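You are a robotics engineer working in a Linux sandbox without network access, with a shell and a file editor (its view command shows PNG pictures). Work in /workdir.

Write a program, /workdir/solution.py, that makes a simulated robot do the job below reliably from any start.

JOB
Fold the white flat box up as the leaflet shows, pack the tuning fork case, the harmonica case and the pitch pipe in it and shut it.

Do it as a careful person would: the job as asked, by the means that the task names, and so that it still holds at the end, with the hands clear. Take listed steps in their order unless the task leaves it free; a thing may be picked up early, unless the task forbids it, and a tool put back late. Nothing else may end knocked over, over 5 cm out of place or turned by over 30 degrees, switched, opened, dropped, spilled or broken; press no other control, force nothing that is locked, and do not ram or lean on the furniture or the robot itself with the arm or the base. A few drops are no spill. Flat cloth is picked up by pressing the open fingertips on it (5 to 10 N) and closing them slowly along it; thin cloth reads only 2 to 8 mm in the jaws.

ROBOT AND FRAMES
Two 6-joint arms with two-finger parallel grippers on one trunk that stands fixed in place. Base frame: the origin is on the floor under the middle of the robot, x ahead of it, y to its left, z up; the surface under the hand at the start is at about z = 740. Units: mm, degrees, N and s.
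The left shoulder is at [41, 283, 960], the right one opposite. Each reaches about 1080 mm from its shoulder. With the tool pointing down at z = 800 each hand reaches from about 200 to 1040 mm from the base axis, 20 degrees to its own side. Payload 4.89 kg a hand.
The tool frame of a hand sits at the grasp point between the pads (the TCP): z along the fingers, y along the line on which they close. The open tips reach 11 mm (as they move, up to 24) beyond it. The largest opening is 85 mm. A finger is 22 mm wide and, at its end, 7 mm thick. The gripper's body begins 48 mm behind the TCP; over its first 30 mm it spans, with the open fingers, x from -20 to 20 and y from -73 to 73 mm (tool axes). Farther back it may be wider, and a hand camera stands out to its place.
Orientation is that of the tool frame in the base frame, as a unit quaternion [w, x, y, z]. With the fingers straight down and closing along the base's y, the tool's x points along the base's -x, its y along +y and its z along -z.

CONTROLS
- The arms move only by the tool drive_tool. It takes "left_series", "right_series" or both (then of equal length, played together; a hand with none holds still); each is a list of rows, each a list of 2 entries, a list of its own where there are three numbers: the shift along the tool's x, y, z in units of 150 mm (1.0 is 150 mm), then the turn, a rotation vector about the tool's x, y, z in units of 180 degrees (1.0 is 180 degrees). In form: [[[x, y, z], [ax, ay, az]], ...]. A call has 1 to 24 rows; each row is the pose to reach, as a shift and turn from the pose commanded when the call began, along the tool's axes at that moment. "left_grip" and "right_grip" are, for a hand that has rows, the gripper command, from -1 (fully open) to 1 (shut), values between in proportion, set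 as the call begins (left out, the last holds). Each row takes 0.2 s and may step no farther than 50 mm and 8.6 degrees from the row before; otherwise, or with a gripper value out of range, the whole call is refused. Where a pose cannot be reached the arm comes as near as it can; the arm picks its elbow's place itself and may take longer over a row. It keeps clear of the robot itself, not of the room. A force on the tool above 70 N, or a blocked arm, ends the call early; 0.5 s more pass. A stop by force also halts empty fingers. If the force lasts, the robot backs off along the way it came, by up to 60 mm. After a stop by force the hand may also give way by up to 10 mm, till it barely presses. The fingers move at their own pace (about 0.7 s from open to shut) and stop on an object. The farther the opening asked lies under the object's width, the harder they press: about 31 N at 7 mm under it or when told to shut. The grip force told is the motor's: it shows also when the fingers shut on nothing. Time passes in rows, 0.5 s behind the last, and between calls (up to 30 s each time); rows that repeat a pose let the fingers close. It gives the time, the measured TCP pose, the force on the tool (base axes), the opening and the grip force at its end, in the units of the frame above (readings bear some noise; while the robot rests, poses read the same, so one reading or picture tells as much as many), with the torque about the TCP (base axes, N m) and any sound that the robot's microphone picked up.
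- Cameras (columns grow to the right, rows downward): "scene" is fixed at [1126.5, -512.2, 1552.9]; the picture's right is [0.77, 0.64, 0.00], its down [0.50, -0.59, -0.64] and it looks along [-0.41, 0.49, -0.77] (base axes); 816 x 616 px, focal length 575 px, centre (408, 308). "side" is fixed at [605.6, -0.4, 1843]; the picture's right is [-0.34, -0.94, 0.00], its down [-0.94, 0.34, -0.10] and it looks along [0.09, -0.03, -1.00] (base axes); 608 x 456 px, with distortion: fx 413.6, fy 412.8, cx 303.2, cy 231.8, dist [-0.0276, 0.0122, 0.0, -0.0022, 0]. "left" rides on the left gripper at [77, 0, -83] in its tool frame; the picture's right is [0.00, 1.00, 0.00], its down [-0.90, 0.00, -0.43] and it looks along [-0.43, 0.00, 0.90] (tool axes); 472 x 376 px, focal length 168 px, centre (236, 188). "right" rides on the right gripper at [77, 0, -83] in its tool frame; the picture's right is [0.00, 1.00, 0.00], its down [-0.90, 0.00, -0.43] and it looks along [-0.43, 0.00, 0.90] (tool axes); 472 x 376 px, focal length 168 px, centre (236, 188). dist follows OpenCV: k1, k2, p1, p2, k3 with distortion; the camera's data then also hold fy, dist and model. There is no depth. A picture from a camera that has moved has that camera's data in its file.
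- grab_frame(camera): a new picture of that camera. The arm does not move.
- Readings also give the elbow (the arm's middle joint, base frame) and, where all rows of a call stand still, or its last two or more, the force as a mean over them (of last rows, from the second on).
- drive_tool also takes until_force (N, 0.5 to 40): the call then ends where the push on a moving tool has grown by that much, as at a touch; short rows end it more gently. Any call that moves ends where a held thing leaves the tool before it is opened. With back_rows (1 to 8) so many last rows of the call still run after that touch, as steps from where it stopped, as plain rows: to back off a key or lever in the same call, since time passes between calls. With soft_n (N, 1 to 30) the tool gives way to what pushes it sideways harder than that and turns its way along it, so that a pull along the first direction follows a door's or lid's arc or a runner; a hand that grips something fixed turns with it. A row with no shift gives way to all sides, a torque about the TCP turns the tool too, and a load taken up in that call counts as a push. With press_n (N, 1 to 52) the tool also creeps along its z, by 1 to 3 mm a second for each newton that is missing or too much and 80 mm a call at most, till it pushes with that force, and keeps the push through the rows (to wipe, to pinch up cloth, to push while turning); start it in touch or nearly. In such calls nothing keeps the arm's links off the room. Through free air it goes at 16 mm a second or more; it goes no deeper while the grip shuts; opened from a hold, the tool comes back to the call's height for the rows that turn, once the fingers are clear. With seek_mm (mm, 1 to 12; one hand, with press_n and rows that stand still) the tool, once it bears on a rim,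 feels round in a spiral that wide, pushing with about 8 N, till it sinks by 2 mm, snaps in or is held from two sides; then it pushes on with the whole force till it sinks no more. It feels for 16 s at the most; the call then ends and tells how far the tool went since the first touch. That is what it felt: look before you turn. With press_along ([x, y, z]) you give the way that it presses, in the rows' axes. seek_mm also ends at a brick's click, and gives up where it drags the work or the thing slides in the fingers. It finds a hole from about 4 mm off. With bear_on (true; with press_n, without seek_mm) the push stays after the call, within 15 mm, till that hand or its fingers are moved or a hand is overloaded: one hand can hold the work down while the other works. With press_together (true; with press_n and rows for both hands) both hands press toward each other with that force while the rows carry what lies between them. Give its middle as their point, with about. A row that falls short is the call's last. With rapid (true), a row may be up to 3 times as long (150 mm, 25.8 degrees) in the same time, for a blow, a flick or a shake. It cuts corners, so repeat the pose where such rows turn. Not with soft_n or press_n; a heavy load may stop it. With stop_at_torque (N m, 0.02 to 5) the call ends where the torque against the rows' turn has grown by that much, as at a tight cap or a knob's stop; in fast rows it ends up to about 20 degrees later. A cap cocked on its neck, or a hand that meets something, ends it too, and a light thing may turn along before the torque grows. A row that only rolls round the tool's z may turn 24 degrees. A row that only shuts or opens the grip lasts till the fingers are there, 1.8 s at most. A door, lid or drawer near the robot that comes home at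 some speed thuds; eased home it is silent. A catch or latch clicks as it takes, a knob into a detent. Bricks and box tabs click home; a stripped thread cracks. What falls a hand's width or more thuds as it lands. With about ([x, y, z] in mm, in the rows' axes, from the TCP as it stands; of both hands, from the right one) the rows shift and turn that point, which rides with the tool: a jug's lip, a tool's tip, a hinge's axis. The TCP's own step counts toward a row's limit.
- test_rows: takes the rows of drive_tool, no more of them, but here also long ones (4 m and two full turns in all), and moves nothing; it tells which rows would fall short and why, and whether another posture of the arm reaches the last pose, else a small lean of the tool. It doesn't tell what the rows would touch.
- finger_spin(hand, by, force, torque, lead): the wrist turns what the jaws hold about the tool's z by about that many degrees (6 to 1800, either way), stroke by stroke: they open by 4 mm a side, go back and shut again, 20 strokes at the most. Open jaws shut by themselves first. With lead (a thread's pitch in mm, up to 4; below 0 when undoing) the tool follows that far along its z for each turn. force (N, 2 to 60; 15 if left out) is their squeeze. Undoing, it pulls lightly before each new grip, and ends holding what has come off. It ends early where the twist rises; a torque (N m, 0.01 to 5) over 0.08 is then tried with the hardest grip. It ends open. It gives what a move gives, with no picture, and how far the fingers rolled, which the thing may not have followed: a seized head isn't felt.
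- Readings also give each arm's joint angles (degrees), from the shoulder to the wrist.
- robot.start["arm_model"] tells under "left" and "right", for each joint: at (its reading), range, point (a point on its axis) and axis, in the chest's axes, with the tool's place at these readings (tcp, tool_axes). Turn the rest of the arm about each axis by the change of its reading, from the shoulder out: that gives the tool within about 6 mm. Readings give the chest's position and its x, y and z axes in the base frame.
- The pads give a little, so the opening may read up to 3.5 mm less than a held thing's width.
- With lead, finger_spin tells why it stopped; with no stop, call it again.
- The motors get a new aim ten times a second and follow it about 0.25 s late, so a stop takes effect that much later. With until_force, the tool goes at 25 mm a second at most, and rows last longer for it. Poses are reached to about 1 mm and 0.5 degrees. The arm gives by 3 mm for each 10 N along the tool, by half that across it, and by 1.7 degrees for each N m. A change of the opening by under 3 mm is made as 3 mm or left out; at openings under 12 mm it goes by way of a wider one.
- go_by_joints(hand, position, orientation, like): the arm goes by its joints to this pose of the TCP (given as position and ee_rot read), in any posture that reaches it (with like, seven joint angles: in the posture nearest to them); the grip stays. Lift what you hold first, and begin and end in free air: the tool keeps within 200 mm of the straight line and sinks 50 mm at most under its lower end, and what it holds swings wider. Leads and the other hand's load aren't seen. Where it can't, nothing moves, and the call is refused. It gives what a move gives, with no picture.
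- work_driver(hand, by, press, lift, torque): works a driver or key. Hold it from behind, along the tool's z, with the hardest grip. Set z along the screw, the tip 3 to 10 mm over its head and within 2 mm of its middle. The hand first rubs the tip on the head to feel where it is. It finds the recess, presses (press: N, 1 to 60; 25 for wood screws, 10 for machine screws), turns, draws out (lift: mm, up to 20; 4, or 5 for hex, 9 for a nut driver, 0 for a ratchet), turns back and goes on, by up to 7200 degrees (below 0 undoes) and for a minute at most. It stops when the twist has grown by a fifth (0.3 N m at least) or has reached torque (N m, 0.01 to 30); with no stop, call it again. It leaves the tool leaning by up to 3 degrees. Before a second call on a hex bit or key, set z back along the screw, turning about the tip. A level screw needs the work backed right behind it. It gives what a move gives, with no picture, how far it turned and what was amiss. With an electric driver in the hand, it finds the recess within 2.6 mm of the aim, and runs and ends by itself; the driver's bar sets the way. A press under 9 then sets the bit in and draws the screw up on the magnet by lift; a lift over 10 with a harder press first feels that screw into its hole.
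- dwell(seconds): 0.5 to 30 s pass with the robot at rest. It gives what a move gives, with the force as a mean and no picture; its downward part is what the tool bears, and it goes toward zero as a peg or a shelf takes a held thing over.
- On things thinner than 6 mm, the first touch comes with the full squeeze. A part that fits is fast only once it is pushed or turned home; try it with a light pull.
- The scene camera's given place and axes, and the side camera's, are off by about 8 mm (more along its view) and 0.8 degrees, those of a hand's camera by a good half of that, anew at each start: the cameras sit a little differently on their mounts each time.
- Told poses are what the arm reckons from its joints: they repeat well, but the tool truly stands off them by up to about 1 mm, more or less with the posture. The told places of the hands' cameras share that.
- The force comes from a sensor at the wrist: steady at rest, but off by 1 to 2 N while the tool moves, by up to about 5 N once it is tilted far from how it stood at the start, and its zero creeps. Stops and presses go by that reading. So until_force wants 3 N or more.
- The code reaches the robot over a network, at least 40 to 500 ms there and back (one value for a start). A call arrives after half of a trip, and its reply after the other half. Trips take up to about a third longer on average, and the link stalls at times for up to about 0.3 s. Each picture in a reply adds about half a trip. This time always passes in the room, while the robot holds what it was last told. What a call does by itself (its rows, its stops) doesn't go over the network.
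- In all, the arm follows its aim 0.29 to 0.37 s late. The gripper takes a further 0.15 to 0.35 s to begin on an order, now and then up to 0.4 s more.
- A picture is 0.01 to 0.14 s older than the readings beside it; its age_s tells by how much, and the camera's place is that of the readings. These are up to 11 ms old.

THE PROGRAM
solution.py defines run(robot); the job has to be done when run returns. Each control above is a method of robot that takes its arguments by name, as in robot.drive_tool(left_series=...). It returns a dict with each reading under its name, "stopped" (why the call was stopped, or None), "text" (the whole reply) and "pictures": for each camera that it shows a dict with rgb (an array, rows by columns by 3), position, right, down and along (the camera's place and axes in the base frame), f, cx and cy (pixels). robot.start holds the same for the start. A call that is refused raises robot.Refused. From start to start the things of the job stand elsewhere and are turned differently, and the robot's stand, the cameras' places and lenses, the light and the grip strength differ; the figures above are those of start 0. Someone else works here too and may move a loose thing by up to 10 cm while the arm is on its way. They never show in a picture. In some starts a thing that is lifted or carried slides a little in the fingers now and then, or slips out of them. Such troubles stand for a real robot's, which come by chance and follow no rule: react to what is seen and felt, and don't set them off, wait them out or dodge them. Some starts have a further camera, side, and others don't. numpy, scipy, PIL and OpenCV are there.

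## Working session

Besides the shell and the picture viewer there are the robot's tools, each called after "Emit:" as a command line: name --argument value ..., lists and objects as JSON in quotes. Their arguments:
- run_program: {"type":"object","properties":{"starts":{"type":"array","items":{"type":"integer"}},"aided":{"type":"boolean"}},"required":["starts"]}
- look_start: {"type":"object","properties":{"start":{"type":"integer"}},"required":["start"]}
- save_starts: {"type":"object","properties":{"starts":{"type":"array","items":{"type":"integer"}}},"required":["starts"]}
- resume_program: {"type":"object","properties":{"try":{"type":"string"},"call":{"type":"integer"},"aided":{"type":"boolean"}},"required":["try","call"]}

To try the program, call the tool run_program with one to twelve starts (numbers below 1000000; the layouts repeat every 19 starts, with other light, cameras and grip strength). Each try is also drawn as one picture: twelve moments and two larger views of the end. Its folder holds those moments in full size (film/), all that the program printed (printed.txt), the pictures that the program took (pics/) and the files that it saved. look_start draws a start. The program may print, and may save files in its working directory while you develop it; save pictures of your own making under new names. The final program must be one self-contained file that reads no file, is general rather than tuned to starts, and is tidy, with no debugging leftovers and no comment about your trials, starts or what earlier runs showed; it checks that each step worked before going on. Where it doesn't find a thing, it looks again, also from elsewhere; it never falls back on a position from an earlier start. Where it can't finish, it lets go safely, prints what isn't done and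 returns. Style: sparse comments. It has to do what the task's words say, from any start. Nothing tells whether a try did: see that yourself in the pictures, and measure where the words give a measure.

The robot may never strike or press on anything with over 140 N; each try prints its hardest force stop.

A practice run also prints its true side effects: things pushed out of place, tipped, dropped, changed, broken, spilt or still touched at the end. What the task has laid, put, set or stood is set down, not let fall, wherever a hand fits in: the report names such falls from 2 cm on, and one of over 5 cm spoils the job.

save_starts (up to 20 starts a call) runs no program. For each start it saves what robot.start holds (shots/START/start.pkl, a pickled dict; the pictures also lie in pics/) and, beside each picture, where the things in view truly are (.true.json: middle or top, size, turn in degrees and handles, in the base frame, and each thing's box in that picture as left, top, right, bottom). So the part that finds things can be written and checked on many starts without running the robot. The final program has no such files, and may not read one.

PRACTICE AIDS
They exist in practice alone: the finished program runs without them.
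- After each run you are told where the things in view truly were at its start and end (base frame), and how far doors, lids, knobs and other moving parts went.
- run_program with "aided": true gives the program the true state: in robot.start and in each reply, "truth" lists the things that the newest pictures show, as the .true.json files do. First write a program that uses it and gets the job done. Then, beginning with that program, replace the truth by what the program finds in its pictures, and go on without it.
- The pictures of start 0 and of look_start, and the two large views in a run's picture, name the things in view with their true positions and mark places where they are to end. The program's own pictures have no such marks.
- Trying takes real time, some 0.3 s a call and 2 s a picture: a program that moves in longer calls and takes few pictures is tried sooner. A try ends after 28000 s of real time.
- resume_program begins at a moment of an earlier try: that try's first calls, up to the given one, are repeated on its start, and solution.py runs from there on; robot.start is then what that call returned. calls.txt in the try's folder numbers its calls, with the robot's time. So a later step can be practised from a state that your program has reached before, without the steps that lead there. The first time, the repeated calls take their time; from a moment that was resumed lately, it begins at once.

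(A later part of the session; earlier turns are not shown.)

Emit:
run_program --starts '[2,15,11,13,12,9]' --aided true

```text
start 2: the program ran to its end; ended at 393 s after 184 calls; force stops 0; side effects: none; picture: runs/026_start2/film.png
truly, at the start (base frame, mm): white flat box middle [616.0, 74.0, 741.0], turned 179.0 degrees; tuning fork case middle [705.0, 345.0, 750.0], turned 167.0 degrees; white flat box inside top [616.0, 72.0, 743.0], turned 179.0 degrees; harmonica case middle [853.0, -453.0, 752.0], turned 176.0 degrees; pitch pipe middle [597.0, -407.0, 749.0], turned 2.0 degrees; white flat box lid flap middle [611.0, -229.0, 741.0], turned to 0.0 degrees (shut 90.0, open 0.0); white flat box lid middle [613.0, -133.0, 741.0], turned to 0.0 degrees (shut 90.0, open 0.0); white flat box left lid wing middle [723.0, -138.0, 741.0], turned to 0.0 degrees (shut 90.0, open 0.0); white flat box inner wall middle [618.0, 234.0, 741.0], turned to 0.0 degrees (shut 90.0, open 0.0); white flat box wall top middle [618.0, 207.0, 741.0], turned to -0.0 degrees (shut 90.0, open 0.0); white flat box right lid wing middle [502.0, -134.0, 741.0], turned to 0.0 degrees (shut 90.0, open 0.0); white flat box front wall middle [618.0, 179.0, 741.0], turned to -0.0 degrees (shut 90.0, open 0.0); white flat box left front ear middle [738.0, 179.0, 741.0], turned to -0.0 degrees (shut 90.0, open 0.0); white flat box back wall middle [614.0, -32.0, 741.0], turned to -0.0 degrees (shut 90.0, open 0.0); white flat box left back ear middle [735.0, -34.0, 741.0], turned to 0.0 degrees (shut 90.0, open 0.0); white flat box right front ear middle [497.0, 183.0, 741.0], turned to -0.0 degrees (shut 90.0, open 0.0)
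truly, at the end (base frame, mm): white flat box middle [582.0, 62.0, 741.0], turned -178.0 degrees; tuning fork case middle [567.0, 25.0, 753.0], turned -178.0 degrees; white flat box inside top [582.0, 60.0, 743.0], turned -178.0 degrees; harmonica case middle [550.0, 86.0, 755.0], turned -178.0 degrees; pitch pipe middle [637.0, 69.0, 752.0], turned 29.0 degrees; white flat box wall top middle [578.0, 182.0, 773.0], turned to 55.5 degrees (shut 90.0, open 0.0); white flat box inner wall middle [578.0, 161.0, 787.0], turned to 61.2 degrees (shut 90.0, open 0.0); white flat box front wall middle [578.0, 163.0, 756.0], turned to 35.5 degrees (shut 90.0, open 0.0); white flat box left front ear middle [649.0, 148.0, 768.0], turned to 77.3 degrees (shut 90.0, open 0.0); white flat box right front ear middle [508.0, 144.0, 768.0], turned to 77.3 degrees (shut 90.0, open 0.0); white flat box lid middle [585.0, -42.0, 855.0], turned to 44.5 degrees (shut 90.0, open 0.0); white flat box lid flap middle [584.0, -17.0, 941.0], turned to 53.0 degrees (shut 90.0, open 0.0); white flat box left lid wing middle [677.0, -20.0, 856.0], turned to 86.6 degrees (shut 90.0, open 0.0); white flat box left side middle [681.0, 65.0, 766.0], turned to 83.7 degrees (shut 90.0, open 0.0); white flat box right lid wing middle [491.0, -26.0, 856.0], turned to 86.0 degrees (shut 90.0, open 0.0); white flat box right side middle [482.0, 58.0, 766.0], turned to 83.7 degrees (shut 90.0, open 0.0)
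truly, parts that move: white flat box lid flap turns from 90 (shut) to 0 (open) degrees: 0 at the start, 0 to 125.3 on the way, 53 at the end; white flat box lid turns from 90 (shut) to 0 (open) degrees: 0 at the start, -0.4 to 77.7 on the way, 44.5 at the end; white flat box left lid wing turns from 90 (shut) to 0 (open) degrees: 0 at the start, 0 to 172 on the way, 86.6 at the end; white flat box inner wall turns from 90 (shut) to 0 (open) degrees: 0 at the start, -0.2 to 109 on the way, 61.2 at the end; white flat box wall top turns from 90 (shut) to 0 (open) degrees: -0 at the start, -0.4 to 98.5 on the way, 55.5 at the end; white flat box right lid wing turns from 90 (shut) to 0 (open) degrees: 0 at the start, 0 to 172 on the way, 86 at the end; white flat box front wall turns from 90 (shut) to 0 (open) degrees: -0 at the start, -0 to 91.2 on the way, 35.5 at the end; white flat box left front ear turns from 90 (shut) to 0 (open) degrees: -0 at the start, -46.1 to 145.2 on the way, 77.3 at the end
mmanded pose is now the measured one']
w42.9 2.9 #133 t311 l[  0.1 -77.9  45.5] F[-0.7 -2.2  4.2] r[  0.4 302.3  39.7] F[ 0.4  1.5 -0.1] | lbe~92 llw=90 lid=1 lf=64 rbe~92 rlw=90 d[3. 4.] -0.2
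lid up    #135 t314 l[  0.3 -77.3  45.7] F[-0.1 -0.   4.5] r[ -0.2 131.5 233.1] F[-0.1  2.2 -0.8] | lbe~92 llw=90 lid=11 lf=30 rbe~92 rlw=90 d[3.  5.4] -0.2
  ! #136 ['stopped in row 4 (left hand): the held thing left the tool; the commanded pose is now the measured one']
  stale back wall
rest      #142 t319 r[  0.  214.2 201.3] F[-0.3  1.1 -0.4] | lbe~92 llw=90 lf=64 rbe~92 rlw=90 d[3.  4.4] -0.2
== turn_lid 142
76        #145 t332 l[  0.4 -76.5  47.6] F[-0.8  1.   5.9] r[  0.5 132.4 145. ] F[-0.4  1.5  0.4] | bw=55 lbe~92 llw=90 lid=36 lf=64 rbe~92 rlw=90 d[5.  2.4] 0.8
open      #147 t334 l[  0.4 -76.5  47.6] F[-0.2  0.4  5.2] r[  0.5 132.2 145.1] F[0.5 1.6 0.3] | bw=66 lbe~92 llw=90 lid=36 lf=64 rbe~92 rlw=90 d[5.  2.4] 0.8
18        #149 t337 l[  0.4 -76.6  47.6] F[-0.4  0.7  5.1] r[  0.4 105.8 122.2] F[0.2 1.4 0.9] | bw=76 lbe~92 llw=90 lid=39 lf=64 rbe=92 rlw=90 d[5.  2.4] 0.8
  ! #151 ['stopped in row 3 (left hand): the held thing left the tool; the commanded pose is now the measured one']
72        #154 t351 l[  -0.3 -110.7   46.2] F[ 0.9 -7.1  6.6] r[ 2.3 57.8 77.1] F[-1.6 19.7 23.8] | bw=94 lbe=117 llw~90 lid=76 lf=57 rbe=117 rlw=89 d[ 5.9 29.4] 1.8
== shut 154
pushed    #158 t357 l[ -0.2 -83.4  96. ] F[ 0.3 -0.2  0.1] r[ 1.6 52.3 72.1] F[-0.3  5.  10.6] | bw=94 lbe=116 llw~89 lid=75 lf=57 rbe=116 rlw=88 d[ 4.9 15.4] 1.8
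78        #161 t360 l[  0.1 -85.9  84.9] F[-1.1 -2.5 10.1] r[ 1.8 54.1 67.4] F[-0.6 11.  21.5] | bw=94 lbe=117 llw~89 lid=76 lf=53 rbe=117 rlw=88 d[ 4.9 13.4] 1.8
in        #163 t363 l[  -0.9 -106.6  113.9] F[ 0.1  0.1 -0.5] r[ 1.8 53.1 66.4] F[-0.2  9.  19.7] | bw=93 lbe=116 llw=88 lid=76 lf=52 rbe=116 rlw=87 d[ 4.9 11.4] 1.8
home      #166 t368 l[  0.2 -65.2  97.8] F[0.2 1.5 2.7] r[ 1.8 51.6 68.7] F[-0.6 -1.7  6.4] | bw=93 lbe=117 llw~88 lid=78 lf=48 rbe=117 rlw=87 d[ 4.9 10.4] 1.8
F off     #169 t370 r[ 2.1 51.9 68.9] F[-3.5  0.6  8.5] | bw=93 lbe=115 llw=87 lid=77 lf=49 rbe=115 rlw=86 d[ 4.9 10.4] 1.8
free      #171 t373 r[  1.8  65.7 136.1] F[ 0.3  0.6 -0.3] | bw=88 lbe=100 llw~87 lid=74 lf=51 rbe=100 rlw=86 d[ 5.9 10.4] 1.8
  stale back wall
later     #177 t382 | bw~88 lbe~100 llw=87 lid=44 lf=53 rbe~100 rlw=86 d[ 5.9 10.4] 1.8
  stale back wall
later     #182 t390 | bw~88 lbe~100 llw=87 lid=44 lf=53 rbe~100 rlw=86 d[ 5.9 10.4] 1.8

start 15: the program ran to its end; ended at 424 s after 197 calls; force stops 0; side effects: none; picture: runs/026_start15/film.png
truly, at the start (base frame, mm): white flat box middle [747.0, -39.0, 741.0], turned 12.0 degrees; tuning fork case middle [679.0, 365.0, 750.0], turned 150.0 degrees; white flat box inside top [747.0, -38.0, 743.0], turned 12.0 degrees; harmonica case middle [703.0, -301.0, 752.0], turned -176.0 degrees; pitch pipe middle [877.0, -372.0, 749.0], turned -166.0 degrees; white flat box left front ear middle [652.0, -170.0, 741.0], turned to -0.0 degrees (shut 90.0, open 0.0); white flat box left lid wing middle [595.0, 142.0, 741.0], turned to 0.0 degrees (shut 90.0, open 0.0); white flat box left back ear middle [607.0, 38.0, 741.0], turned to 0.0 degrees (shut 90.0, open 0.0); white flat box lid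 middle [704.0, 162.0, 741.0], turned to 0.0 degrees (shut 90.0, open 0.0); white flat box left side middle [629.0, -65.0, 741.0], turned to 0.0 degrees (shut 90.0, open 0.0); white flat box inner wall middle [781.0, -196.0, 741.0], turned to 0.0 degrees (shut 90.0, open 0.0); white flat box lid flap middle [684.0, 256.0, 741.0], turned to 0.0 degrees (shut 90.0, open 0.0); white flat box wall top middle [775.0, -170.0, 741.0], turned to -0.0 degrees (shut 90.0, open 0.0); white flat box back wall middle [725.0, 64.0, 741.0], turned to -0.0 degrees (shut 90.0, open 0.0); white flat box front wall middle [769.0, -143.0, 741.0], turned to -0.0 degrees (shut 90.0, open 0.0); white flat box right lid wing middle [811.0, 188.0, 741.0], turned to 0.0 degrees (shut 90.0, open 0.0)
truly, at the end (base frame, mm): white flat box middle [693.0, -102.0, 741.0], turned 2.0 degrees; tuning fork case middle [676.0, -48.0, 753.0], turned -175.0 degrees; white flat box inside top [693.0, -101.0, 743.0], turned 2.0 degrees; harmonica case middle [658.0, -98.0, 755.0], turned -158.0 degrees; pitch pipe middle [745.0, -101.0, 752.0], turned 172.0 degrees; white flat box inner wall middle [697.0, -227.0, 781.0], turned to 77.2 degrees (shut 90.0, open 0.0); white flat box left front ear middle [624.0, -190.0, 770.0], turned to 75.5 degrees (shut 90.0, open 0.0); white flat box lid flap middle [682.0, 196.0, 753.0], turned to 34.3 degrees (shut 90.0, open 0.0); white flat box front wall middle [697.0, -207.0, 748.0], turned to 16.5 degrees (shut 90.0, open 0.0); white flat box right front ear middle [769.0, -185.0, 770.0], turned to 75.7 degrees (shut 90.0, open 0.0); white flat box left side middle [593.0, -106.0, 765.0], turned to 80.9 degrees (shut 90.0, open 0.0); white flat box left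 lid wing middle [593.0, 104.0, 760.0], turned to 89.4 degrees (shut 90.0, open 0.0); white flat box lid middle [685.0, 104.0, 742.0], turned to -0.1 degrees (shut 90.0, open 0.0); white flat box right lid wing middle [777.0, 110.0, 760.0], turned to 90.2 degrees (shut 90.0, open 0.0); white flat box left back ear middle [616.0, -28.0, 769.0], turned to 93.4 degrees (shut 90.0, open 0.0); white flat box right side middle [794.0, -99.0, 765.0], turned to 79.9 degrees (shut 90.0, open 0.0)
truly, parts that move: white flat box left front ear turns from 90 (shut) to 0 (open) degrees: -0 at the start, -75.5 to 144.4 on the way, 75.5 at the end; white flat box left lid wing turns from 90 (shut) to 0 (open) degrees: 0 at the start, 0 to 172 on the way, 89.4 at the end; white flat box left back ear turns from 90 (shut) to 0 (open) degrees: 0 at the start, -75.5 to 172 on the way, 93.4 at the end; white flat box lid turns from 90 (shut) to 0 (open) degrees: 0 at the start, -0.4 to 0.1 on the way, -0.1 at the end; white flat box left side turns from 90 (shut) to 0 (open) degrees: 0 at the start, 0 to 160.8 on the way, 80.9 at the end; white flat box inner wall turns from 90 (shut) to 0 (open) degrees: 0 at the start, -1.4 to 132.6 on the way, 77.2 at the end; white flat box lid flap turns from 90 (shut) to 0 (open) degrees: 0 at the start, 0 to 116.3 on the way, 34.3 at the end; white flat box wall top turns from 90 (shut) to 0 (open) degrees: -0 at the start, -0.3 to 35.9 on the way, 16.9 at the end
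-0.9] | lbe~94 llw=89 lf=58 rbe~92 rlw=90 d[0. 0.] 0.0
got34.0   #132 t315 r[  -0.4 -249.5   28.4] F[0.1 0.2 1. ] | lbe~94 llw=89 lf=58 rbe~92 rlw=90 d[ 0.1 -0.1] 0.0
got53.1   #141 t333 r[ 169.6 -330.1   25.1] F[-0.1  0.1  1.1] | lbe~94 llw=89 lf=58 rbe~92 rlw=90 d[0. 0.] 0.0
{'tuning fork case': array([-14.5,  52.4,  13. ]), 'harmonica case': array([-31.4, -26.8,  15. ]), 'pitch pipe': array([52.1,  2.1, 12. ])}
== raise_lid 146
w0.0 0.0  #150 t352 r[  0.1 -78.1  42.5] F[ 0.1 -0.   3.2] l[  0.6 303.5  37.7] F[ 0.3 -0.2  0.1] | lbe~94 llw=89 lf=33 rbe~92 rlw=90 d[0.4 0.9] -0.5
lid up    #152 t355 r[  0.1 -78.2  42.3] F[0.1 0.1 2.9] l[ -1.2 135.6 234.9] F[-0.5  0.2 -1. ] | lbe=94 llw~89 lf~33 rbe=92 rlw~90 d[0.4 1. ] -0.4
rest      #155 t360 l[  0.1 213.9 201.6] F[-0.4  0.6 -1.4] | lbe=94 llw~89 lf~34 rbe=92 rlw~90 d[0.4 1. ] -0.4
== turn_lid 155
76        #158 t371 r[  0.2 -78.2  41.9] F[ 0.1 -0.4  0.5] l[  0.5 132.5 144.3] F[0.3 0.3 0.6] | lbe=93 llw~89 lf~34 rbe=92 rlw~90 d[ -1.6 -51.7] -0.7
open      #160 t373 r[  0.2 -78.1  41.9] F[-0.  -0.3  0.7] l[ -0.3 132.7 144.3] F[0.1 0.8 0. ] | lbe=93 llw~89 lf~34 rbe=92 rlw~90 d[ -1.6 -51.7] -0.7
18        #162 t376 r[  0.2 -78.1  41.9] F[-0.  -0.3  0.6] l[ -0.2 105.1 122.7] F[ 0.   0.1 -0.2] | lbe=93 llw~89 lf~34 rbe=92 rlw~90 d[ -1.6 -51.7] -0.7
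72        #167 t385 r[  -0.5 -108.9   44.1] F[ 0.3 -1.   0. ] l[ 0.5 51.1 67. ] F[ 0.6 -0.1 -0.3] | lbe=93 llw~89 lf~34 rbe=92 rlw~90 d[ -1.6 -51.7] -0.7
== shut 167
pushed    #171 t390 r[ -0.6 -83.   96. ] F[-0.  -0.8 -0.2] l[ 0.6 51.2 66.9] F[0.1 0.6 0.1] | lbe=93 llw~89 lf~34 rbe=92 rlw~90 d[ -1.6 -51.7] -0.7
78        #174 t393 r[ -0.1 -84.8  80. ] F[-0.2 -0.6  0. ] l[ 0.3 50.2 57.3] F[-0.2  0.  -0.2] | lbe=93 llw~89 lf~34 rbe=92 rlw~90 d[ -1.6 -51.7] -0.7
in        #176 t395 r[   0.2 -106.9  114.6] F[-0.4 -0.3 -0.3] l[ 0.3 50.1 57.3] F[-0.4 -0.1 -0.2] | lbe=93 llw~89 lf~34 rbe=92 rlw=90 d[ -1.6 -51.7] -0.7
home      #179 t401 r[  0.1 -64.9  65.4] F[-0.1 -0.6  0.4] l[ 0.3 50.1 57.3] F[ 0.8 -0.  -0.1] | lbe=93 llw~89 lf~34 rbe=92 rlw~90 d[ -1.6 -51.7] -0.7
F off     #182 t403 l[ 0.3 50.1 57.3] F[ 0.8 -0.2 -0.3] | lbe=93 llw~89 lf~34 rbe=92 rlw=90 d[ -1.6 -51.7] -0.7
free      #184 t406 l[  0.1  65.3 127.2] F[-0.  -0.8 -0.8] | lbe=93 llw~89 lf~34 rbe=92 rlw~90 d[ -1.6 -51.7] -0.7
  stale back wall
later     #190 t415 | lbe=93 llw=89 lf=34 rbe~92 rlw=90 d[ -1.6 -51.7] -0.8
  stale back wall
later     #195 t422 | lbe=93 llw=89 lf=34 rbe~92 rlw=90 d[ -1.6 -51.7] -0.8

start 11: the program ran to its end; ended at 357 s after 177 calls; force stops 0; side effects: none; picture: runs/026_start11/film.png
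truly, at the start (base frame, mm): white flat box middle [626.0, -86.0, 741.0], turned 7.0 degrees; tuning fork case middle [589.0, 314.0, 750.0], turned -156.0 degrees; white flat box inside top [625.0, -84.0, 743.0], turned 7.0 degrees; harmonica case middle [631.0, -410.0, 752.0], turned -2.0 degrees; pitch pipe middle [814.0, -390.0, 749.0], turned -133.0 degrees; white flat box lid middle [602.0, 119.0, 741.0], turned to 0.0 degrees (shut 90.0, open 0.0); white flat box lid flap middle [591.0, 214.0, 741.0], turned to 0.0 degrees (shut 90.0, open 0.0); white flat box back wall middle [614.0, 19.0, 741.0], turned to -0.0 degrees (shut 90.0, open 0.0); white flat box left lid wing middle [492.0, 110.0, 741.0], turned to 0.0 degrees (shut 90.0, open 0.0); white flat box right lid wing middle [712.0, 135.0, 741.0], turned to 0.0 degrees (shut 90.0, open 0.0); white flat box left back ear middle [494.0, 5.0, 741.0], turned to 0.0 degrees (shut 90.0, open 0.0); white flat box right back ear middle [733.0, 32.0, 741.0], turned to 0.0 degrees (shut 90.0, open 0.0); white flat box inner wall middle [644.0, -245.0, 741.0], turned to 0.0 degrees (shut 90.0, open 0.0); white flat box wall top middle [641.0, -218.0, 741.0], turned to -0.0 degrees (shut 90.0, open 0.0); white flat box left side middle [506.0, -100.0, 741.0], turned to 0.0 degrees (shut 90.0, open 0.0); white flat box right side middle [745.0, -72.0, 741.0], turned to 0.0 degrees (shut 90.0, open 0.0)
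truly, at the end (base frame, mm): white flat box middle [583.0, -143.0, 741.0], turned 2.0 degrees; tuning fork case middle [566.0, -89.0, 753.0], turned -173.0 degrees; white flat box inside top [583.0, -141.0, 743.0], turned 2.0 degrees; harmonica case middle [550.0, -140.0, 755.0], turned 25.0 degrees; pitch pipe middle [637.0, -145.0, 752.0], turned -157.0 degrees; white flat box inner wall middle [586.0, -260.0, 781.0], turned to 59.3 degrees (shut 90.0, open 0.0); white flat box right front ear middle [661.0, -234.0, 769.0], turned to 60.1 degrees (shut 90.0, open 0.0); white flat box front wall middle [586.0, -248.0, 748.0], turned to 16.2 degrees (shut 90.0, open 0.0); white flat box left front ear middle [511.0, -238.0, 769.0], turned to 59.6 degrees (shut 90.0, open 0.0); white flat box lid flap middle [574.0, 156.0, 752.0], turned to 33.7 degrees (shut 90.0, open 0.0); white flat box right side middle [683.0, -140.0, 765.0], turned to 81.1 degrees (shut 90.0, open 0.0); white flat box left side middle [483.0, -146.0, 765.0], turned to 82.5 degrees (shut 90.0, open 0.0); white flat box right back ear middle [654.0, -64.0, 769.0], turned to 91.6 degrees (shut 90.0, open 0.0); white flat box right lid wing middle [669.0, 69.0, 760.0], turned to 89.7 degrees (shut 90.0, open 0.0); white flat box left back ear middle [508.0, -68.0, 769.0], turned to 92.0 degrees (shut 90.0, open 0.0); white flat box lid middle [577.0, 63.0, 741.0], turned to -0.0 degrees (shut 90.0, open 0.0)
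truly, parts that move: white flat box lid turns from 90 (shut) to 0 (open) degrees: 0 at the start, -0.2 to 0.1 on the way, -0 at the end; white flat box lid flap turns from 90 (shut) to 0 (open) degrees: 0 at the start, 0 to 113.9 on the way, 33.7 at the end; white flat box back wall turns from 90 (shut) to 0 (open) degrees: -0 at the start, -0.1 to 0.1 on the way, 0 at the end; white flat box left lid wing turns from 90 (shut) to 0 (open) degrees: 0 at the start, 0 to 172 on the way, 89 at the end; white flat box right lid wing turns from 90 (shut) to 0 (open) degrees: 0 at the start, 0 to 172 on the way, 89.7 at the end; white flat box left back ear turns from 90 (shut) to 0 (open) degrees: 0 at the start, -78.3 to 172 on the way, 92 at the end; white flat box right back ear turns from 90 (shut) to 0 (open) degrees: 0 at the start, -43.3 to 172 on the way, 91.6 at the end; white flat box inner wall turns from 90 (shut) to 0 (open) degrees: 0 at the start, 0 to 108.9 on the way, 59.3 at the end
 0.1  1.2] | lbe~92 llw=89 lf=57 rbe~92 rlw=90 d[-0.1 -0. ] -0.0
got34.1   #108 t250 r[  33.4 -318.1   28.2] F[0.3 0.2 0.7] | lbe~92 llw=89 lf=57 rbe~92 rlw=90 d[0. 0.] 0.0
got53.9   #117 t268 r[ 220.9 -299.5   26.1] F[-0.4 -1.6 -0.2] | lbe~92 llw=89 lf=57 rbe~92 rlw=90 d[0. 0.] 0.0
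{'tuning fork case': array([-13.8,  51.7,  13. ]), 'harmonica case': array([-28.7, -24.9,  15. ]), 'pitch pipe': array([54.,  2., 12.])}
== raise_lid 122
w0.0 0.0  #126 t286 r[ -0.4 -78.4  42.2] F[ 0.2 -0.1  1. ] l[ -0.5 304.1  37.6] F[-1.3 -3.2  1.6] | lbe~92 llw=89 lf=32 rbe~92 rlw=90 d[-0.8 -0.3] 0.5
lid up    #128 t289 r[ -0.4 -78.3  42.2] F[0.2 1.4 1.2] l[ -0.  135.2 234.2] F[-0.1  1.5 -0.6] | lbe=92 llw~89 lf~32 rbe=92 rlw~90 d[-0.9 -0.3] 0.5
rest      #131 t293 l[  0.  214.1 202.5] F[-0.3  2.5 -1.4] | lbe=92 llw~89 lf~34 rbe=92 rlw~90 d[-0.9 -0.3] 0.5
== turn_lid 131
76        #134 t304 r[ -0.4 -78.4  42.2] F[ 0.8 -0.2  0. ] l[  0.  132.4 145.4] F[-0.9 -2.4  1.5] | lbe=92 llw~89 lf~34 rbe=92 rlw~90 d[ -3.9 -51.6] 0.2
open      #136 t306 r[ -0.4 -78.3  42.2] F[ 1.  -0.3 -0.1] l[  0.1 132.4 145.4] F[-0.9 -2.1  1.4] | lbe=92 llw~89 lf~34 rbe=92 rlw~90 d[ -3.9 -51.6] 0.2
18        #138 t308 r[ -0.4 -78.4  42.2] F[ 0.9 -0.3  0.2] l[ -0.2 105.7 122.1] F[-0.7 -2.5  1.9] | lbe=92 llw~89 lf~34 rbe=92 rlw~90 d[ -3.9 -51.6] 0.2
72        #143 t318 r[   0.1 -109.1   44.5] F[ 0.6 -0.5  1.5] l[-0.6 51.7 66.6] F[-1.  -2.3  1.2] | lbe=92 llw~89 lf~34 rbe=92 rlw~90 d[ -4.4 -43.2] 0.3
== shut 143
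pushed    #147 t323 r[  1.  -82.5  96.2] F[ 1.6 -0.1 -1. ] l[-0.7 51.4 66.5] F[-1.2 -2.5  1.4] | lbe=92 llw~89 lf~34 rbe=92 rlw~90 d[ -4.3 -47.9] 0.2
78        #150 t326 r[ -0.  -86.   80.2] F[0.6 0.5 0.2] l[-0.7 51.3 56.9] F[-0.7 -2.4  1.7] | lbe=92 llw~89 lf~34 rbe=92 rlw~90 d[ -4.3 -47.9] 0.2
in        #152 t328 r[  -1.  -106.4  114.1] F[ 0.7  0.1 -0.6] l[-0.7 51.3 56.9] F[-0.6 -2.3  1.6] | lbe=92 llw~89 lf~34 rbe=92 rlw=90 d[ -4.3 -47.9] 0.2
home      #155 t334 r[  0.2 -64.7  65. ] F[ 0.4  0.7 -0.1] l[-0.7 50.9 56.9] F[-0.6 -1.8  1.7] | lbe=92 llw~89 lf~34 rbe=92 rlw~90 d[ -4.3 -47.9] 0.2
F off     #158 t336 l[-0.7 50.9 56.9] F[-0.5 -1.9  1.7] | lbe=92 llw~89 lf~34 rbe=92 rlw=90 d[ -4.3 -47.9] 0.2
free      #160 t339 l[ -0.4  66.  127.2] F[-0.9 -2.5  0.7] | lbe=92 llw~89 lf~34 rbe=92 rlw~90 d[ -4.3 -47.9] 0.2
  stale back wall
later     #170 t348 | lbe=92 llw~89 lf=34 rbe=92 rlw=90 d[ -4.4 -47.9] 0.2
  stale back wall
later     #175 t356 | lbe=92 llw~89 lf=34 rbe=92 rlw=90 d[ -4.4 -47.9] 0.2

start 13: the program ran to its end; ended at 41 s after 20 calls; force stops 0; side effects: music carton is still touched; picture: runs/026_start13/film.png
truly, at the start (base frame, mm): white flat box middle [755.0, -45.0, 741.0], turned 8.0 degrees; tuning fork case middle [769.0, 392.0, 750.0], turned -100.0 degrees; white flat box inside top [755.0, -43.0, 743.0], turned 8.0 degrees; harmonica case middle [716.0, -313.0, 752.0], turned -62.0 degrees; pitch pipe middle [832.0, -331.0, 749.0], turned -161.0 degrees; white flat box lid flap middle [712.0, 254.0, 741.0], turned to 0.0 degrees (shut 90.0, open 0.0); white flat box left lid wing middle [616.0, 146.0, 741.0], turned to 0.0 degrees (shut 90.0, open 0.0); white flat box lid middle [726.0, 159.0, 741.0],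 turned to 0.0 degrees (shut 90.0, open 0.0); white flat box left front ear middle [651.0, -169.0, 741.0], turned to -0.0 degrees (shut 90.0, open 0.0); white flat box right lid wing middle [834.0, 178.0, 741.0], turned to 0.0 degrees (shut 90.0, open 0.0); white flat box inner wall middle [778.0, -204.0, 741.0], turned to 0.0 degrees (shut 90.0, open 0.0); white flat box back wall middle [740.0, 60.0, 741.0], turned to -0.0 degrees (shut 90.0, open 0.0); white flat box left back ear middle [621.0, 42.0, 741.0], turned to 0.0 degrees (shut 90.0, open 0.0); white flat box wall top middle [774.0, -177.0, 741.0], turned to -0.0 degrees (shut 90.0, open 0.0); white flat box front wall middle [770.0, -150.0, 741.0], turned to -0.0 degrees (shut 90.0, open 0.0); white flat box left side middle [636.0, -62.0, 741.0], turned to 0.0 degrees (shut 90.0, open 0.0)
truly, at the end (base frame, mm): white flat box middle [647.0, -41.0, 741.0], turned 4.0 degrees; tuning fork case middle [769.0, 392.0, 750.0], turned -100.0 degrees; white flat box inside top [647.0, -40.0, 743.0], turned 4.0 degrees; harmonica case middle [716.0, -313.0, 752.0], turned -62.0 degrees; pitch pipe middle [832.0, -331.0, 749.0], turned -161.0 degrees; white flat box left side middle [526.0, -50.0, 742.0], turned to 1.1 degrees (shut 90.0, open 0.0); white flat box back wall middle [639.0, 64.0, 742.0], turned to 0.0 degrees (shut 90.0, open 0.0); white flat box right side middle [767.0, -33.0, 742.0], turned to 0.0 degrees (shut 90.0, open 0.0); white flat box left front ear middle [534.0, -157.0, 742.0], turned to 0.0 degrees (shut 90.0, open 0.0); white flat box right back ear middle [760.0, 72.0, 742.0], turned to 0.1 degrees (shut 90.0, open 0.0); white flat box left back ear middle [519.0, 55.0, 742.0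], turned to 0.0 degrees (shut 90.0, open 0.0); white flat box front wall middle [654.0, -147.0, 742.0], turned to 0.0 degrees (shut 90.0, open 0.0); white flat box right front ear middle [774.0, -140.0, 742.0], turned to 0.0 degrees (shut 90.0, open 0.0); white flat box lid middle [632.0, 164.0, 742.0], turned to -0.0 degrees (shut 90.0, open 0.0); white flat box wall top middle [656.0, -174.0, 742.0], turned to 0.0 degrees (shut 90.0, open 0.0); white flat box right lid wing middle [742.0, 175.0, 742.0], turned to 0.1 degrees (shut 90.0, open 0.0)
truly, parts that move: white flat box lid flap turns from 90 (shut) to 0 (open) degrees: 0 at the start, 0 to 0 on the way, 0 at the end; white flat box left lid wing turns from 90 (shut) to 0 (open) degrees: 0 at the start, 0 to 0.1 on the way, 0.1 at the end; white flat box lid turns from 90 (shut) to 0 (open) degrees: 0 at the start, 0 to 0 on the way, -0 at the end; white flat box left front ear turns from 90 (shut) to 0 (open) degrees: -0 at the start, -0 to -0 on the way, 0 at the end; white flat box right lid wing turns from 90 (shut) to 0 (open) degrees: 0 at the start, 0 to 0.1 on the way, 0.1 at the end; white flat box inner wall turns from 90 (shut) to 0 (open) degrees: 0 at the start, 0 to 0 on the way, 0 at the end; white flat box back wall turns from 90 (shut) to 0 (open) degrees: -0 at the start, -0 to -0 on the way, 0 at the end; white flat box left back ear turns from 90 (shut) to 0 (open) degrees: 0 at the start, 0 to 0 on the way, 0 at the end
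1 105
== drag 0
dragged   #3 t10 r[  0.7 -44.8  27.3] F[ 5.7 -3.2 16.4] l[ 20.9 234.5  27. ] F[ 6.8  1.1 17.4] |  d[24.8 -1.4] 3.4
== sides 4
FAIL lift

start 12: the program ran to its end; ended at 192 s after 87 calls; force stops 0; side effects: music carton is still touched; picture: runs/026_start12/film.png
truly, at the start (base frame, mm): white flat box middle [651.0, 56.0, 741.0], turned 158.0 degrees; tuning fork case middle [744.0, 345.0, 750.0], turned -178.0 degrees; white flat box inside top [651.0, 54.0, 743.0], turned 158.0 degrees; harmonica case middle [672.0, -348.0, 752.0], turned -60.0 degrees; pitch pipe middle [783.0, -339.0, 749.0], turned -75.0 degrees; white flat box lid flap middle [536.0, -224.0, 741.0], turned to 0.0 degrees (shut 90.0, open 0.0); white flat box lid middle [573.0, -135.0, 741.0], turned to -0.0 degrees (shut 90.0, open 0.0); white flat box left lid wing middle [674.0, -180.0, 741.0], turned to 0.0 degrees (shut 90.0, open 0.0); white flat box right lid wing middle [469.0, -96.0, 741.0], turned to 0.0 degrees (shut 90.0, open 0.0); white flat box back wall middle [611.0, -42.0, 741.0], turned to -0.0 degrees (shut 90.0, open 0.0); white flat box right front ear middle [581.0, 201.0, 741.0], turned to -0.0 degrees (shut 90.0, open 0.0); white flat box left back ear middle [723.0, -87.0, 741.0], turned to 0.0 degrees (shut 90.0, open 0.0); white flat box right side middle [540.0, 102.0, 741.0], turned to 0.0 degrees (shut 90.0, open 0.0); white flat box front wall middle [691.0, 154.0, 741.0], turned to -0.0 degrees (shut 90.0, open 0.0); white flat box wall top middle [702.0, 179.0, 741.0], turned to -0.0 degrees (shut 90.0, open 0.0); white flat box inner wall middle [712.0, 204.0, 741.0], turned to -0.0 degrees (shut 90.0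, open 0.0)
truly, at the end (base frame, mm): white flat box middle [635.0, 58.0, 741.0], turned 174.0 degrees; tuning fork case middle [744.0, 345.0, 750.0], turned -178.0 degrees; white flat box inside top [634.0, 56.0, 743.0], turned 174.0 degrees; harmonica case middle [672.0, -348.0, 752.0], turned -60.0 degrees; pitch pipe middle [783.0, -339.0, 749.0], turned -75.0 degrees; white flat box back wall middle [623.0, -47.0, 742.0], turned to 0.5 degrees (shut 90.0, open 0.0); white flat box inner wall middle [645.0, 155.0, 802.0], turned to 68.8 degrees (shut 90.0, open 0.0); white flat box right back ear middle [554.0, -11.0, 769.0], turned to 92.5 degrees (shut 90.0, open 0.0); white flat box left back ear middle [699.0, -27.0, 769.0], turned to 92.3 degrees (shut 90.0, open 0.0); white flat box wall top middle [647.0, 171.0, 782.0], turned to 15.0 degrees (shut 90.0, open 0.0); white flat box front wall middle [645.0, 154.0, 760.0], turned to 50.9 degrees (shut 90.0, open 0.0); white flat box right front ear middle [573.0, 148.0, 769.0], turned to 80.9 degrees (shut 90.0, open 0.0); white flat box left front ear middle [715.0, 133.0, 770.0], turned to 80.2 degrees (shut 90.0, open 0.0); white flat box right side middle [535.0, 69.0, 765.0], turned to 82.0 degrees (shut 90.0, open 0.0); white flat box left side middle [734.0, 47.0, 765.0], turned to 81.1 degrees (shut 90.0, open 0.0); white flat box lid middle [612.0, -147.0, 742.0], turned to -0.5 degrees (shut 90.0, open 0.0)
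truly, parts that move: white flat box lid flap turns from 90 (shut) to 0 (open) degrees: 0 at the start, 0 to 0 on the way, 0 at the end; white flat box lid turns from 90 (shut) to 0 (open) degrees: -0 at the start, -0.5 to -0 on the way, -0.5 at the end; white flat box left lid wing turns from 90 (shut) to 0 (open) degrees: 0 at the start, 0 to 0.1 on the way, 0 at the end; white flat box right lid wing turns from 90 (shut) to 0 (open) degrees: 0 at the start, 0 to 0.1 on the way, 0.1 at the end; white flat box back wall turns from 90 (shut) to 0 (open) degrees: -0 at the start, -0 to 0.5 on the way, 0.5 at the end; white flat box right front ear turns from 90 (shut) to 0 (open) degrees: -0 at the start, -77.4 to 121.9 on the way, 80.9 at the end; white flat box left back ear turns from 90 (shut) to 0 (open) degrees: 0 at the start, -44.1 to 172 on the way, 92.3 at the end; white flat box right side turns from 90 (shut) to 0 (open) degrees: 0 at the start, 0 to 161.4 on the way, 82 at the end
 4.6 -0.5] -0.2
rest1 2.8 #24 t53 l[122.3 -24.9  51.8] F[-0.2  0.3  0.1] | lbe=-36 lfe=-36 ls=82 rbe=-37 rfe=-36 rs=82 d[-2.2 -1.1] 0.5
== ears 24
w9.2      #37 t85 r[-93.7  43.2  42.7] F[ 3.5 -0.9  0.2] | lbe=-36 lfe=58 ls=82 rbe=172 rfe=58 rs=89 d[-0.2 -0.1] -0.1
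w9.5      #42 t98 r[94.5 43.1 43.2] F[-1.9 -0.8  0. ] | lbe=172 lfe=58 ls=89 rbe=93 rfe=58 rs=79 d[ 0.8 -0.2] -0.1
== front 44
rest0 1.6 #52 t120 l[  -0.4 -164.    84.1] F[0.8 0.3 0.8] | fw=4 iw=-2 lfe=58 ls=78 rfe=58 rs=78 wt=6 d[ 0.9 -0.2] 0.1
w0.0      #55 t126 l[   0.2 -146.5   83.4] F[ 0.8  1.  -0.4] | fw=4 iw=-2 lfe=58 ls=78 rfe=58 rs=78 wt=6 d[ 1.1 -0.4] 0.2
rest0 2.4 #63 t144 l[   0.1 -163.5   84.6] F[1.  0.3 0.6] | fw=42 iw=1 lfe=64 ls=67 rfe=64 rs=68 wt=10 d[ 1.7 -0.3] 0.5
w3.1      #66 t150 l[  -0.5 -146.7   82.9] F[-0.1  2.  -0.1] | fw=43 iw=4 lfe=64 ls=67 rfe=65 rs=68 wt=12 d[ 2.2 -0.4] 0.4
bend      #67 t153 l[  0.5 -91.3  74.5] F[-1.  -2.   7.3] | fw=36 iw=66 lfe=64 ls=68 rfe=64 rs=69 wt=28 d[ 2.5 -0.5] 0.3
rest      #70 t157 l[  -0.  -121.9  133.7] F[ 0.1 -0.7  0.3] | fw=40 iw=31 lfe=62 ls=67 rfe=63 rs=67 wt=12 d[ 2.5 -0.5] 0.3
== roll 70
over      #72 t166 l[  2.4 -47.4  84.2] F[ -2.9 -19.9  27.5] | fw=97 iw=49 lfe=122 ls=75 rfe=122 rs=75 wt=27 d[ 2.7 -0.4] 0.5
ease      #73 t168 l[ -0.1 -80.2  97. ] F[0.3 0.3 3.2] | fw=72 iw=55 lfe=84 ls=74 rfe=84 rs=75 wt=22 d[ 2.7 -0.4] 0.5
over      #74 t171 l[  2.1 -44.6  80.8] F[  0.8 -11.   19.9] | fw=94 iw=64 lfe=109 ls=79 rfe=108 rs=79 wt=23 d[ 2.7 -0.4] 0.5
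down      #75 t172 l[  2.4 -42.6  79.4] F[ -3.8 -16.8  32.5] | fw=94 iw=63 lfe=110 ls=80 rfe=109 rs=79 wt=25 d[ 2.7 -0.4] 0.5
ease      #76 t174 l[  0.  -80.3  96.8] F[0.9 0.3 3.2] | fw=64 iw=64 lfe=83 ls=80 rfe=83 rs=80 wt=22 d[ 2.7 -0.4] 0.5
over      #77 t177 l[  0.5 -41.5  73.9] F[-0.1 -2.2  6.7] | fw=91 iw=77 lfe=93 ls=83 rfe=93 rs=83 wt=28 d[ 3.1 -0.5] 0.3
down      #78 t178 l[  0.2 -37.5  66.5] F[-0.2  0.1  5. ] | fw=91 iw=88 lfe=93 ls=83 rfe=93 rs=83 wt=28 d[ 3.1 -0.5] 0.3
in        #79 t180 l[  0.7 -37.7  59.7] F[ 1.1  1.1 12.9] | fw=91 iw=99 lfe=92 ls=83 rfe=92 rs=83 wt=27 d[ 3.1 -0.5] 0.3
== tuck 79
tuck      #82 t186 l[ -1.4 -54.7  27.8] F[ 0.6 31.3  0.2] | fw=90 iw=124 lfe=90 ls=86 rfe=90 rs=86 wt=33 d[ 2.7 -7.5] 1.1
== seat 83
seat      #85 t191 l[ -0.1 -72.9  66.3] F[1.2 0.5 0.5] | fw=51 iw=69 lfe=80 ls=81 rfe=81 rs=82 wt=15 d[ 2.8 -6.5] 1.1
free      #86 t192 l[ -0.9 -73.4 108.9] F[0.4 0.2 0.5] | fw=51 iw=69 lfe=80 ls=81 rfe=81 rs=82 wt=15 d[ 2.8 -6.5] 1.1
FAIL roll

start 9: the program ran to its end; ended at 42 s after 21 calls; force stops 0; side effects: music carton is still touched; picture: runs/026_start9/film.png
truly, at the start (base frame, mm): white flat box middle [789.0, 48.0, 741.0], turned 13.0 degrees; tuning fork case middle [644.0, 455.0, 750.0], turned -6.0 degrees; white flat box inside top [789.0, 50.0, 743.0], turned 13.0 degrees; harmonica case middle [750.0, -268.0, 752.0], turned -18.0 degrees; pitch pipe middle [562.0, -186.0, 749.0], turned 150.0 degrees; white flat box lid flap middle [720.0, 342.0, 741.0], turned to 0.0 degrees (shut 90.0, open 0.0); white flat box lid middle [742.0, 249.0, 741.0], turned to 0.0 degrees (shut 90.0, open 0.0); white flat box left lid wing middle [634.0, 226.0, 741.0], turned to 0.0 degrees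 (shut 90.0, open 0.0); white flat box right lid wing middle [849.0, 277.0, 741.0], turned to 0.0 degrees (shut 90.0, open 0.0); white flat box back wall middle [765.0, 151.0, 741.0], turned to -0.0 degrees (shut 90.0, open 0.0); white flat box left back ear middle [648.0, 123.0, 741.0], turned to 0.0 degrees (shut 90.0, open 0.0); white flat box right back ear middle [883.0, 178.0, 741.0], turned to 0.0 degrees (shut 90.0, open 0.0); white flat box left front ear middle [697.0, -84.0, 741.0], turned to -0.0 degrees (shut 90.0, open 0.0); white flat box left side middle [672.0, 20.0, 741.0], turned to 0.0 degrees (shut 90.0, open 0.0); white flat box right side middle [907.0, 76.0, 741.0], turned to 0.0 degrees (shut 90.0, open 0.0)
truly, at the end (base frame, mm): white flat box middle [645.0, 40.0, 741.0], turned 5.0 degrees; tuning fork case middle [644.0, 455.0, 750.0], turned -6.0 degrees; white flat box inside top [645.0, 42.0, 743.0], turned 5.0 degrees; harmonica case middle [750.0, -268.0, 752.0], turned -18.0 degrees; pitch pipe middle [562.0, -186.0, 749.0], turned 150.0 degrees; white flat box left side middle [525.0, 28.0, 742.0], turned to 0.3 degrees (shut 90.0, open 0.0); white flat box back wall middle [635.0, 145.0, 742.0], turned to 0.0 degrees (shut 90.0, open 0.0); white flat box right side middle [766.0, 51.0, 742.0], turned to 0.1 degrees (shut 90.0, open 0.0); white flat box left front ear middle [536.0, -79.0, 742.0], turned to 0.0 degrees (shut 90.0, open 0.0); white flat box right back ear middle [755.0, 156.0, 742.0], turned to 0.1 degrees (shut 90.0, open 0.0); white flat box left back ear middle [515.0, 133.0, 742.0], turned to 0.0 degrees (shut 90.0, open 0.0); white flat box front wall middle [656.0, -65.0, 742.0], turned to 0.0 degrees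 (shut 90.0, open 0.0); white flat box right front ear middle [776.0, -55.0, 742.0], turned to 0.0 degrees (shut 90.0, open 0.0); white flat box lid middle [626.0, 245.0, 742.0], turned to -0.0 degrees (shut 90.0, open 0.0); white flat box wall top middle [658.0, -93.0, 742.0], turned to 0.0 degrees (shut 90.0, open 0.0); white flat box right lid wing middle [735.0, 259.0, 742.0], turned to 0.1 degrees (shut 90.0, open 0.0)
truly, parts that move: white flat box lid flap turns from 90 (shut) to 0 (open) degrees: 0 at the start, 0 to 0.1 on the way, 0.1 at the end; white flat box lid turns from 90 (shut) to 0 (open) degrees: 0 at the start, 0 to 0 on the way, -0 at the end; white flat box left lid wing turns from 90 (shut) to 0 (open) degrees: 0 at the start, 0 to 0.1 on the way, 0.1 at the end; white flat box right lid wing turns from 90 (shut) to 0 (open) degrees: 0 at the start, 0 to 0.1 on the way, 0.1 at the end; white flat box back wall turns from 90 (shut) to 0 (open) degrees: -0 at the start, -0 to -0 on the way, 0 at the end; white flat box left back ear turns from 90 (shut) to 0 (open) degrees: 0 at the start, 0 to 0 on the way, 0 at the end; white flat box right back ear turns from 90 (shut) to 0 (open) degrees: 0 at the start, 0 to 0.1 on the way, 0.1 at the end; white flat box left front ear turns from 90 (shut) to 0 (open) degrees: -0 at the start, -0 to -0 on the way, 0 at the end
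0 105
== drag 0
dragged   #4 t11 r[ -3.5 -45.5  26.6] F[ 5.6  0.7 12.2] l[ 17.4 235.3  27.8] F[ 5.9  0.4 12.3] |  d[30.9  0.1] 5.5
== sides 5
FAIL lift
```

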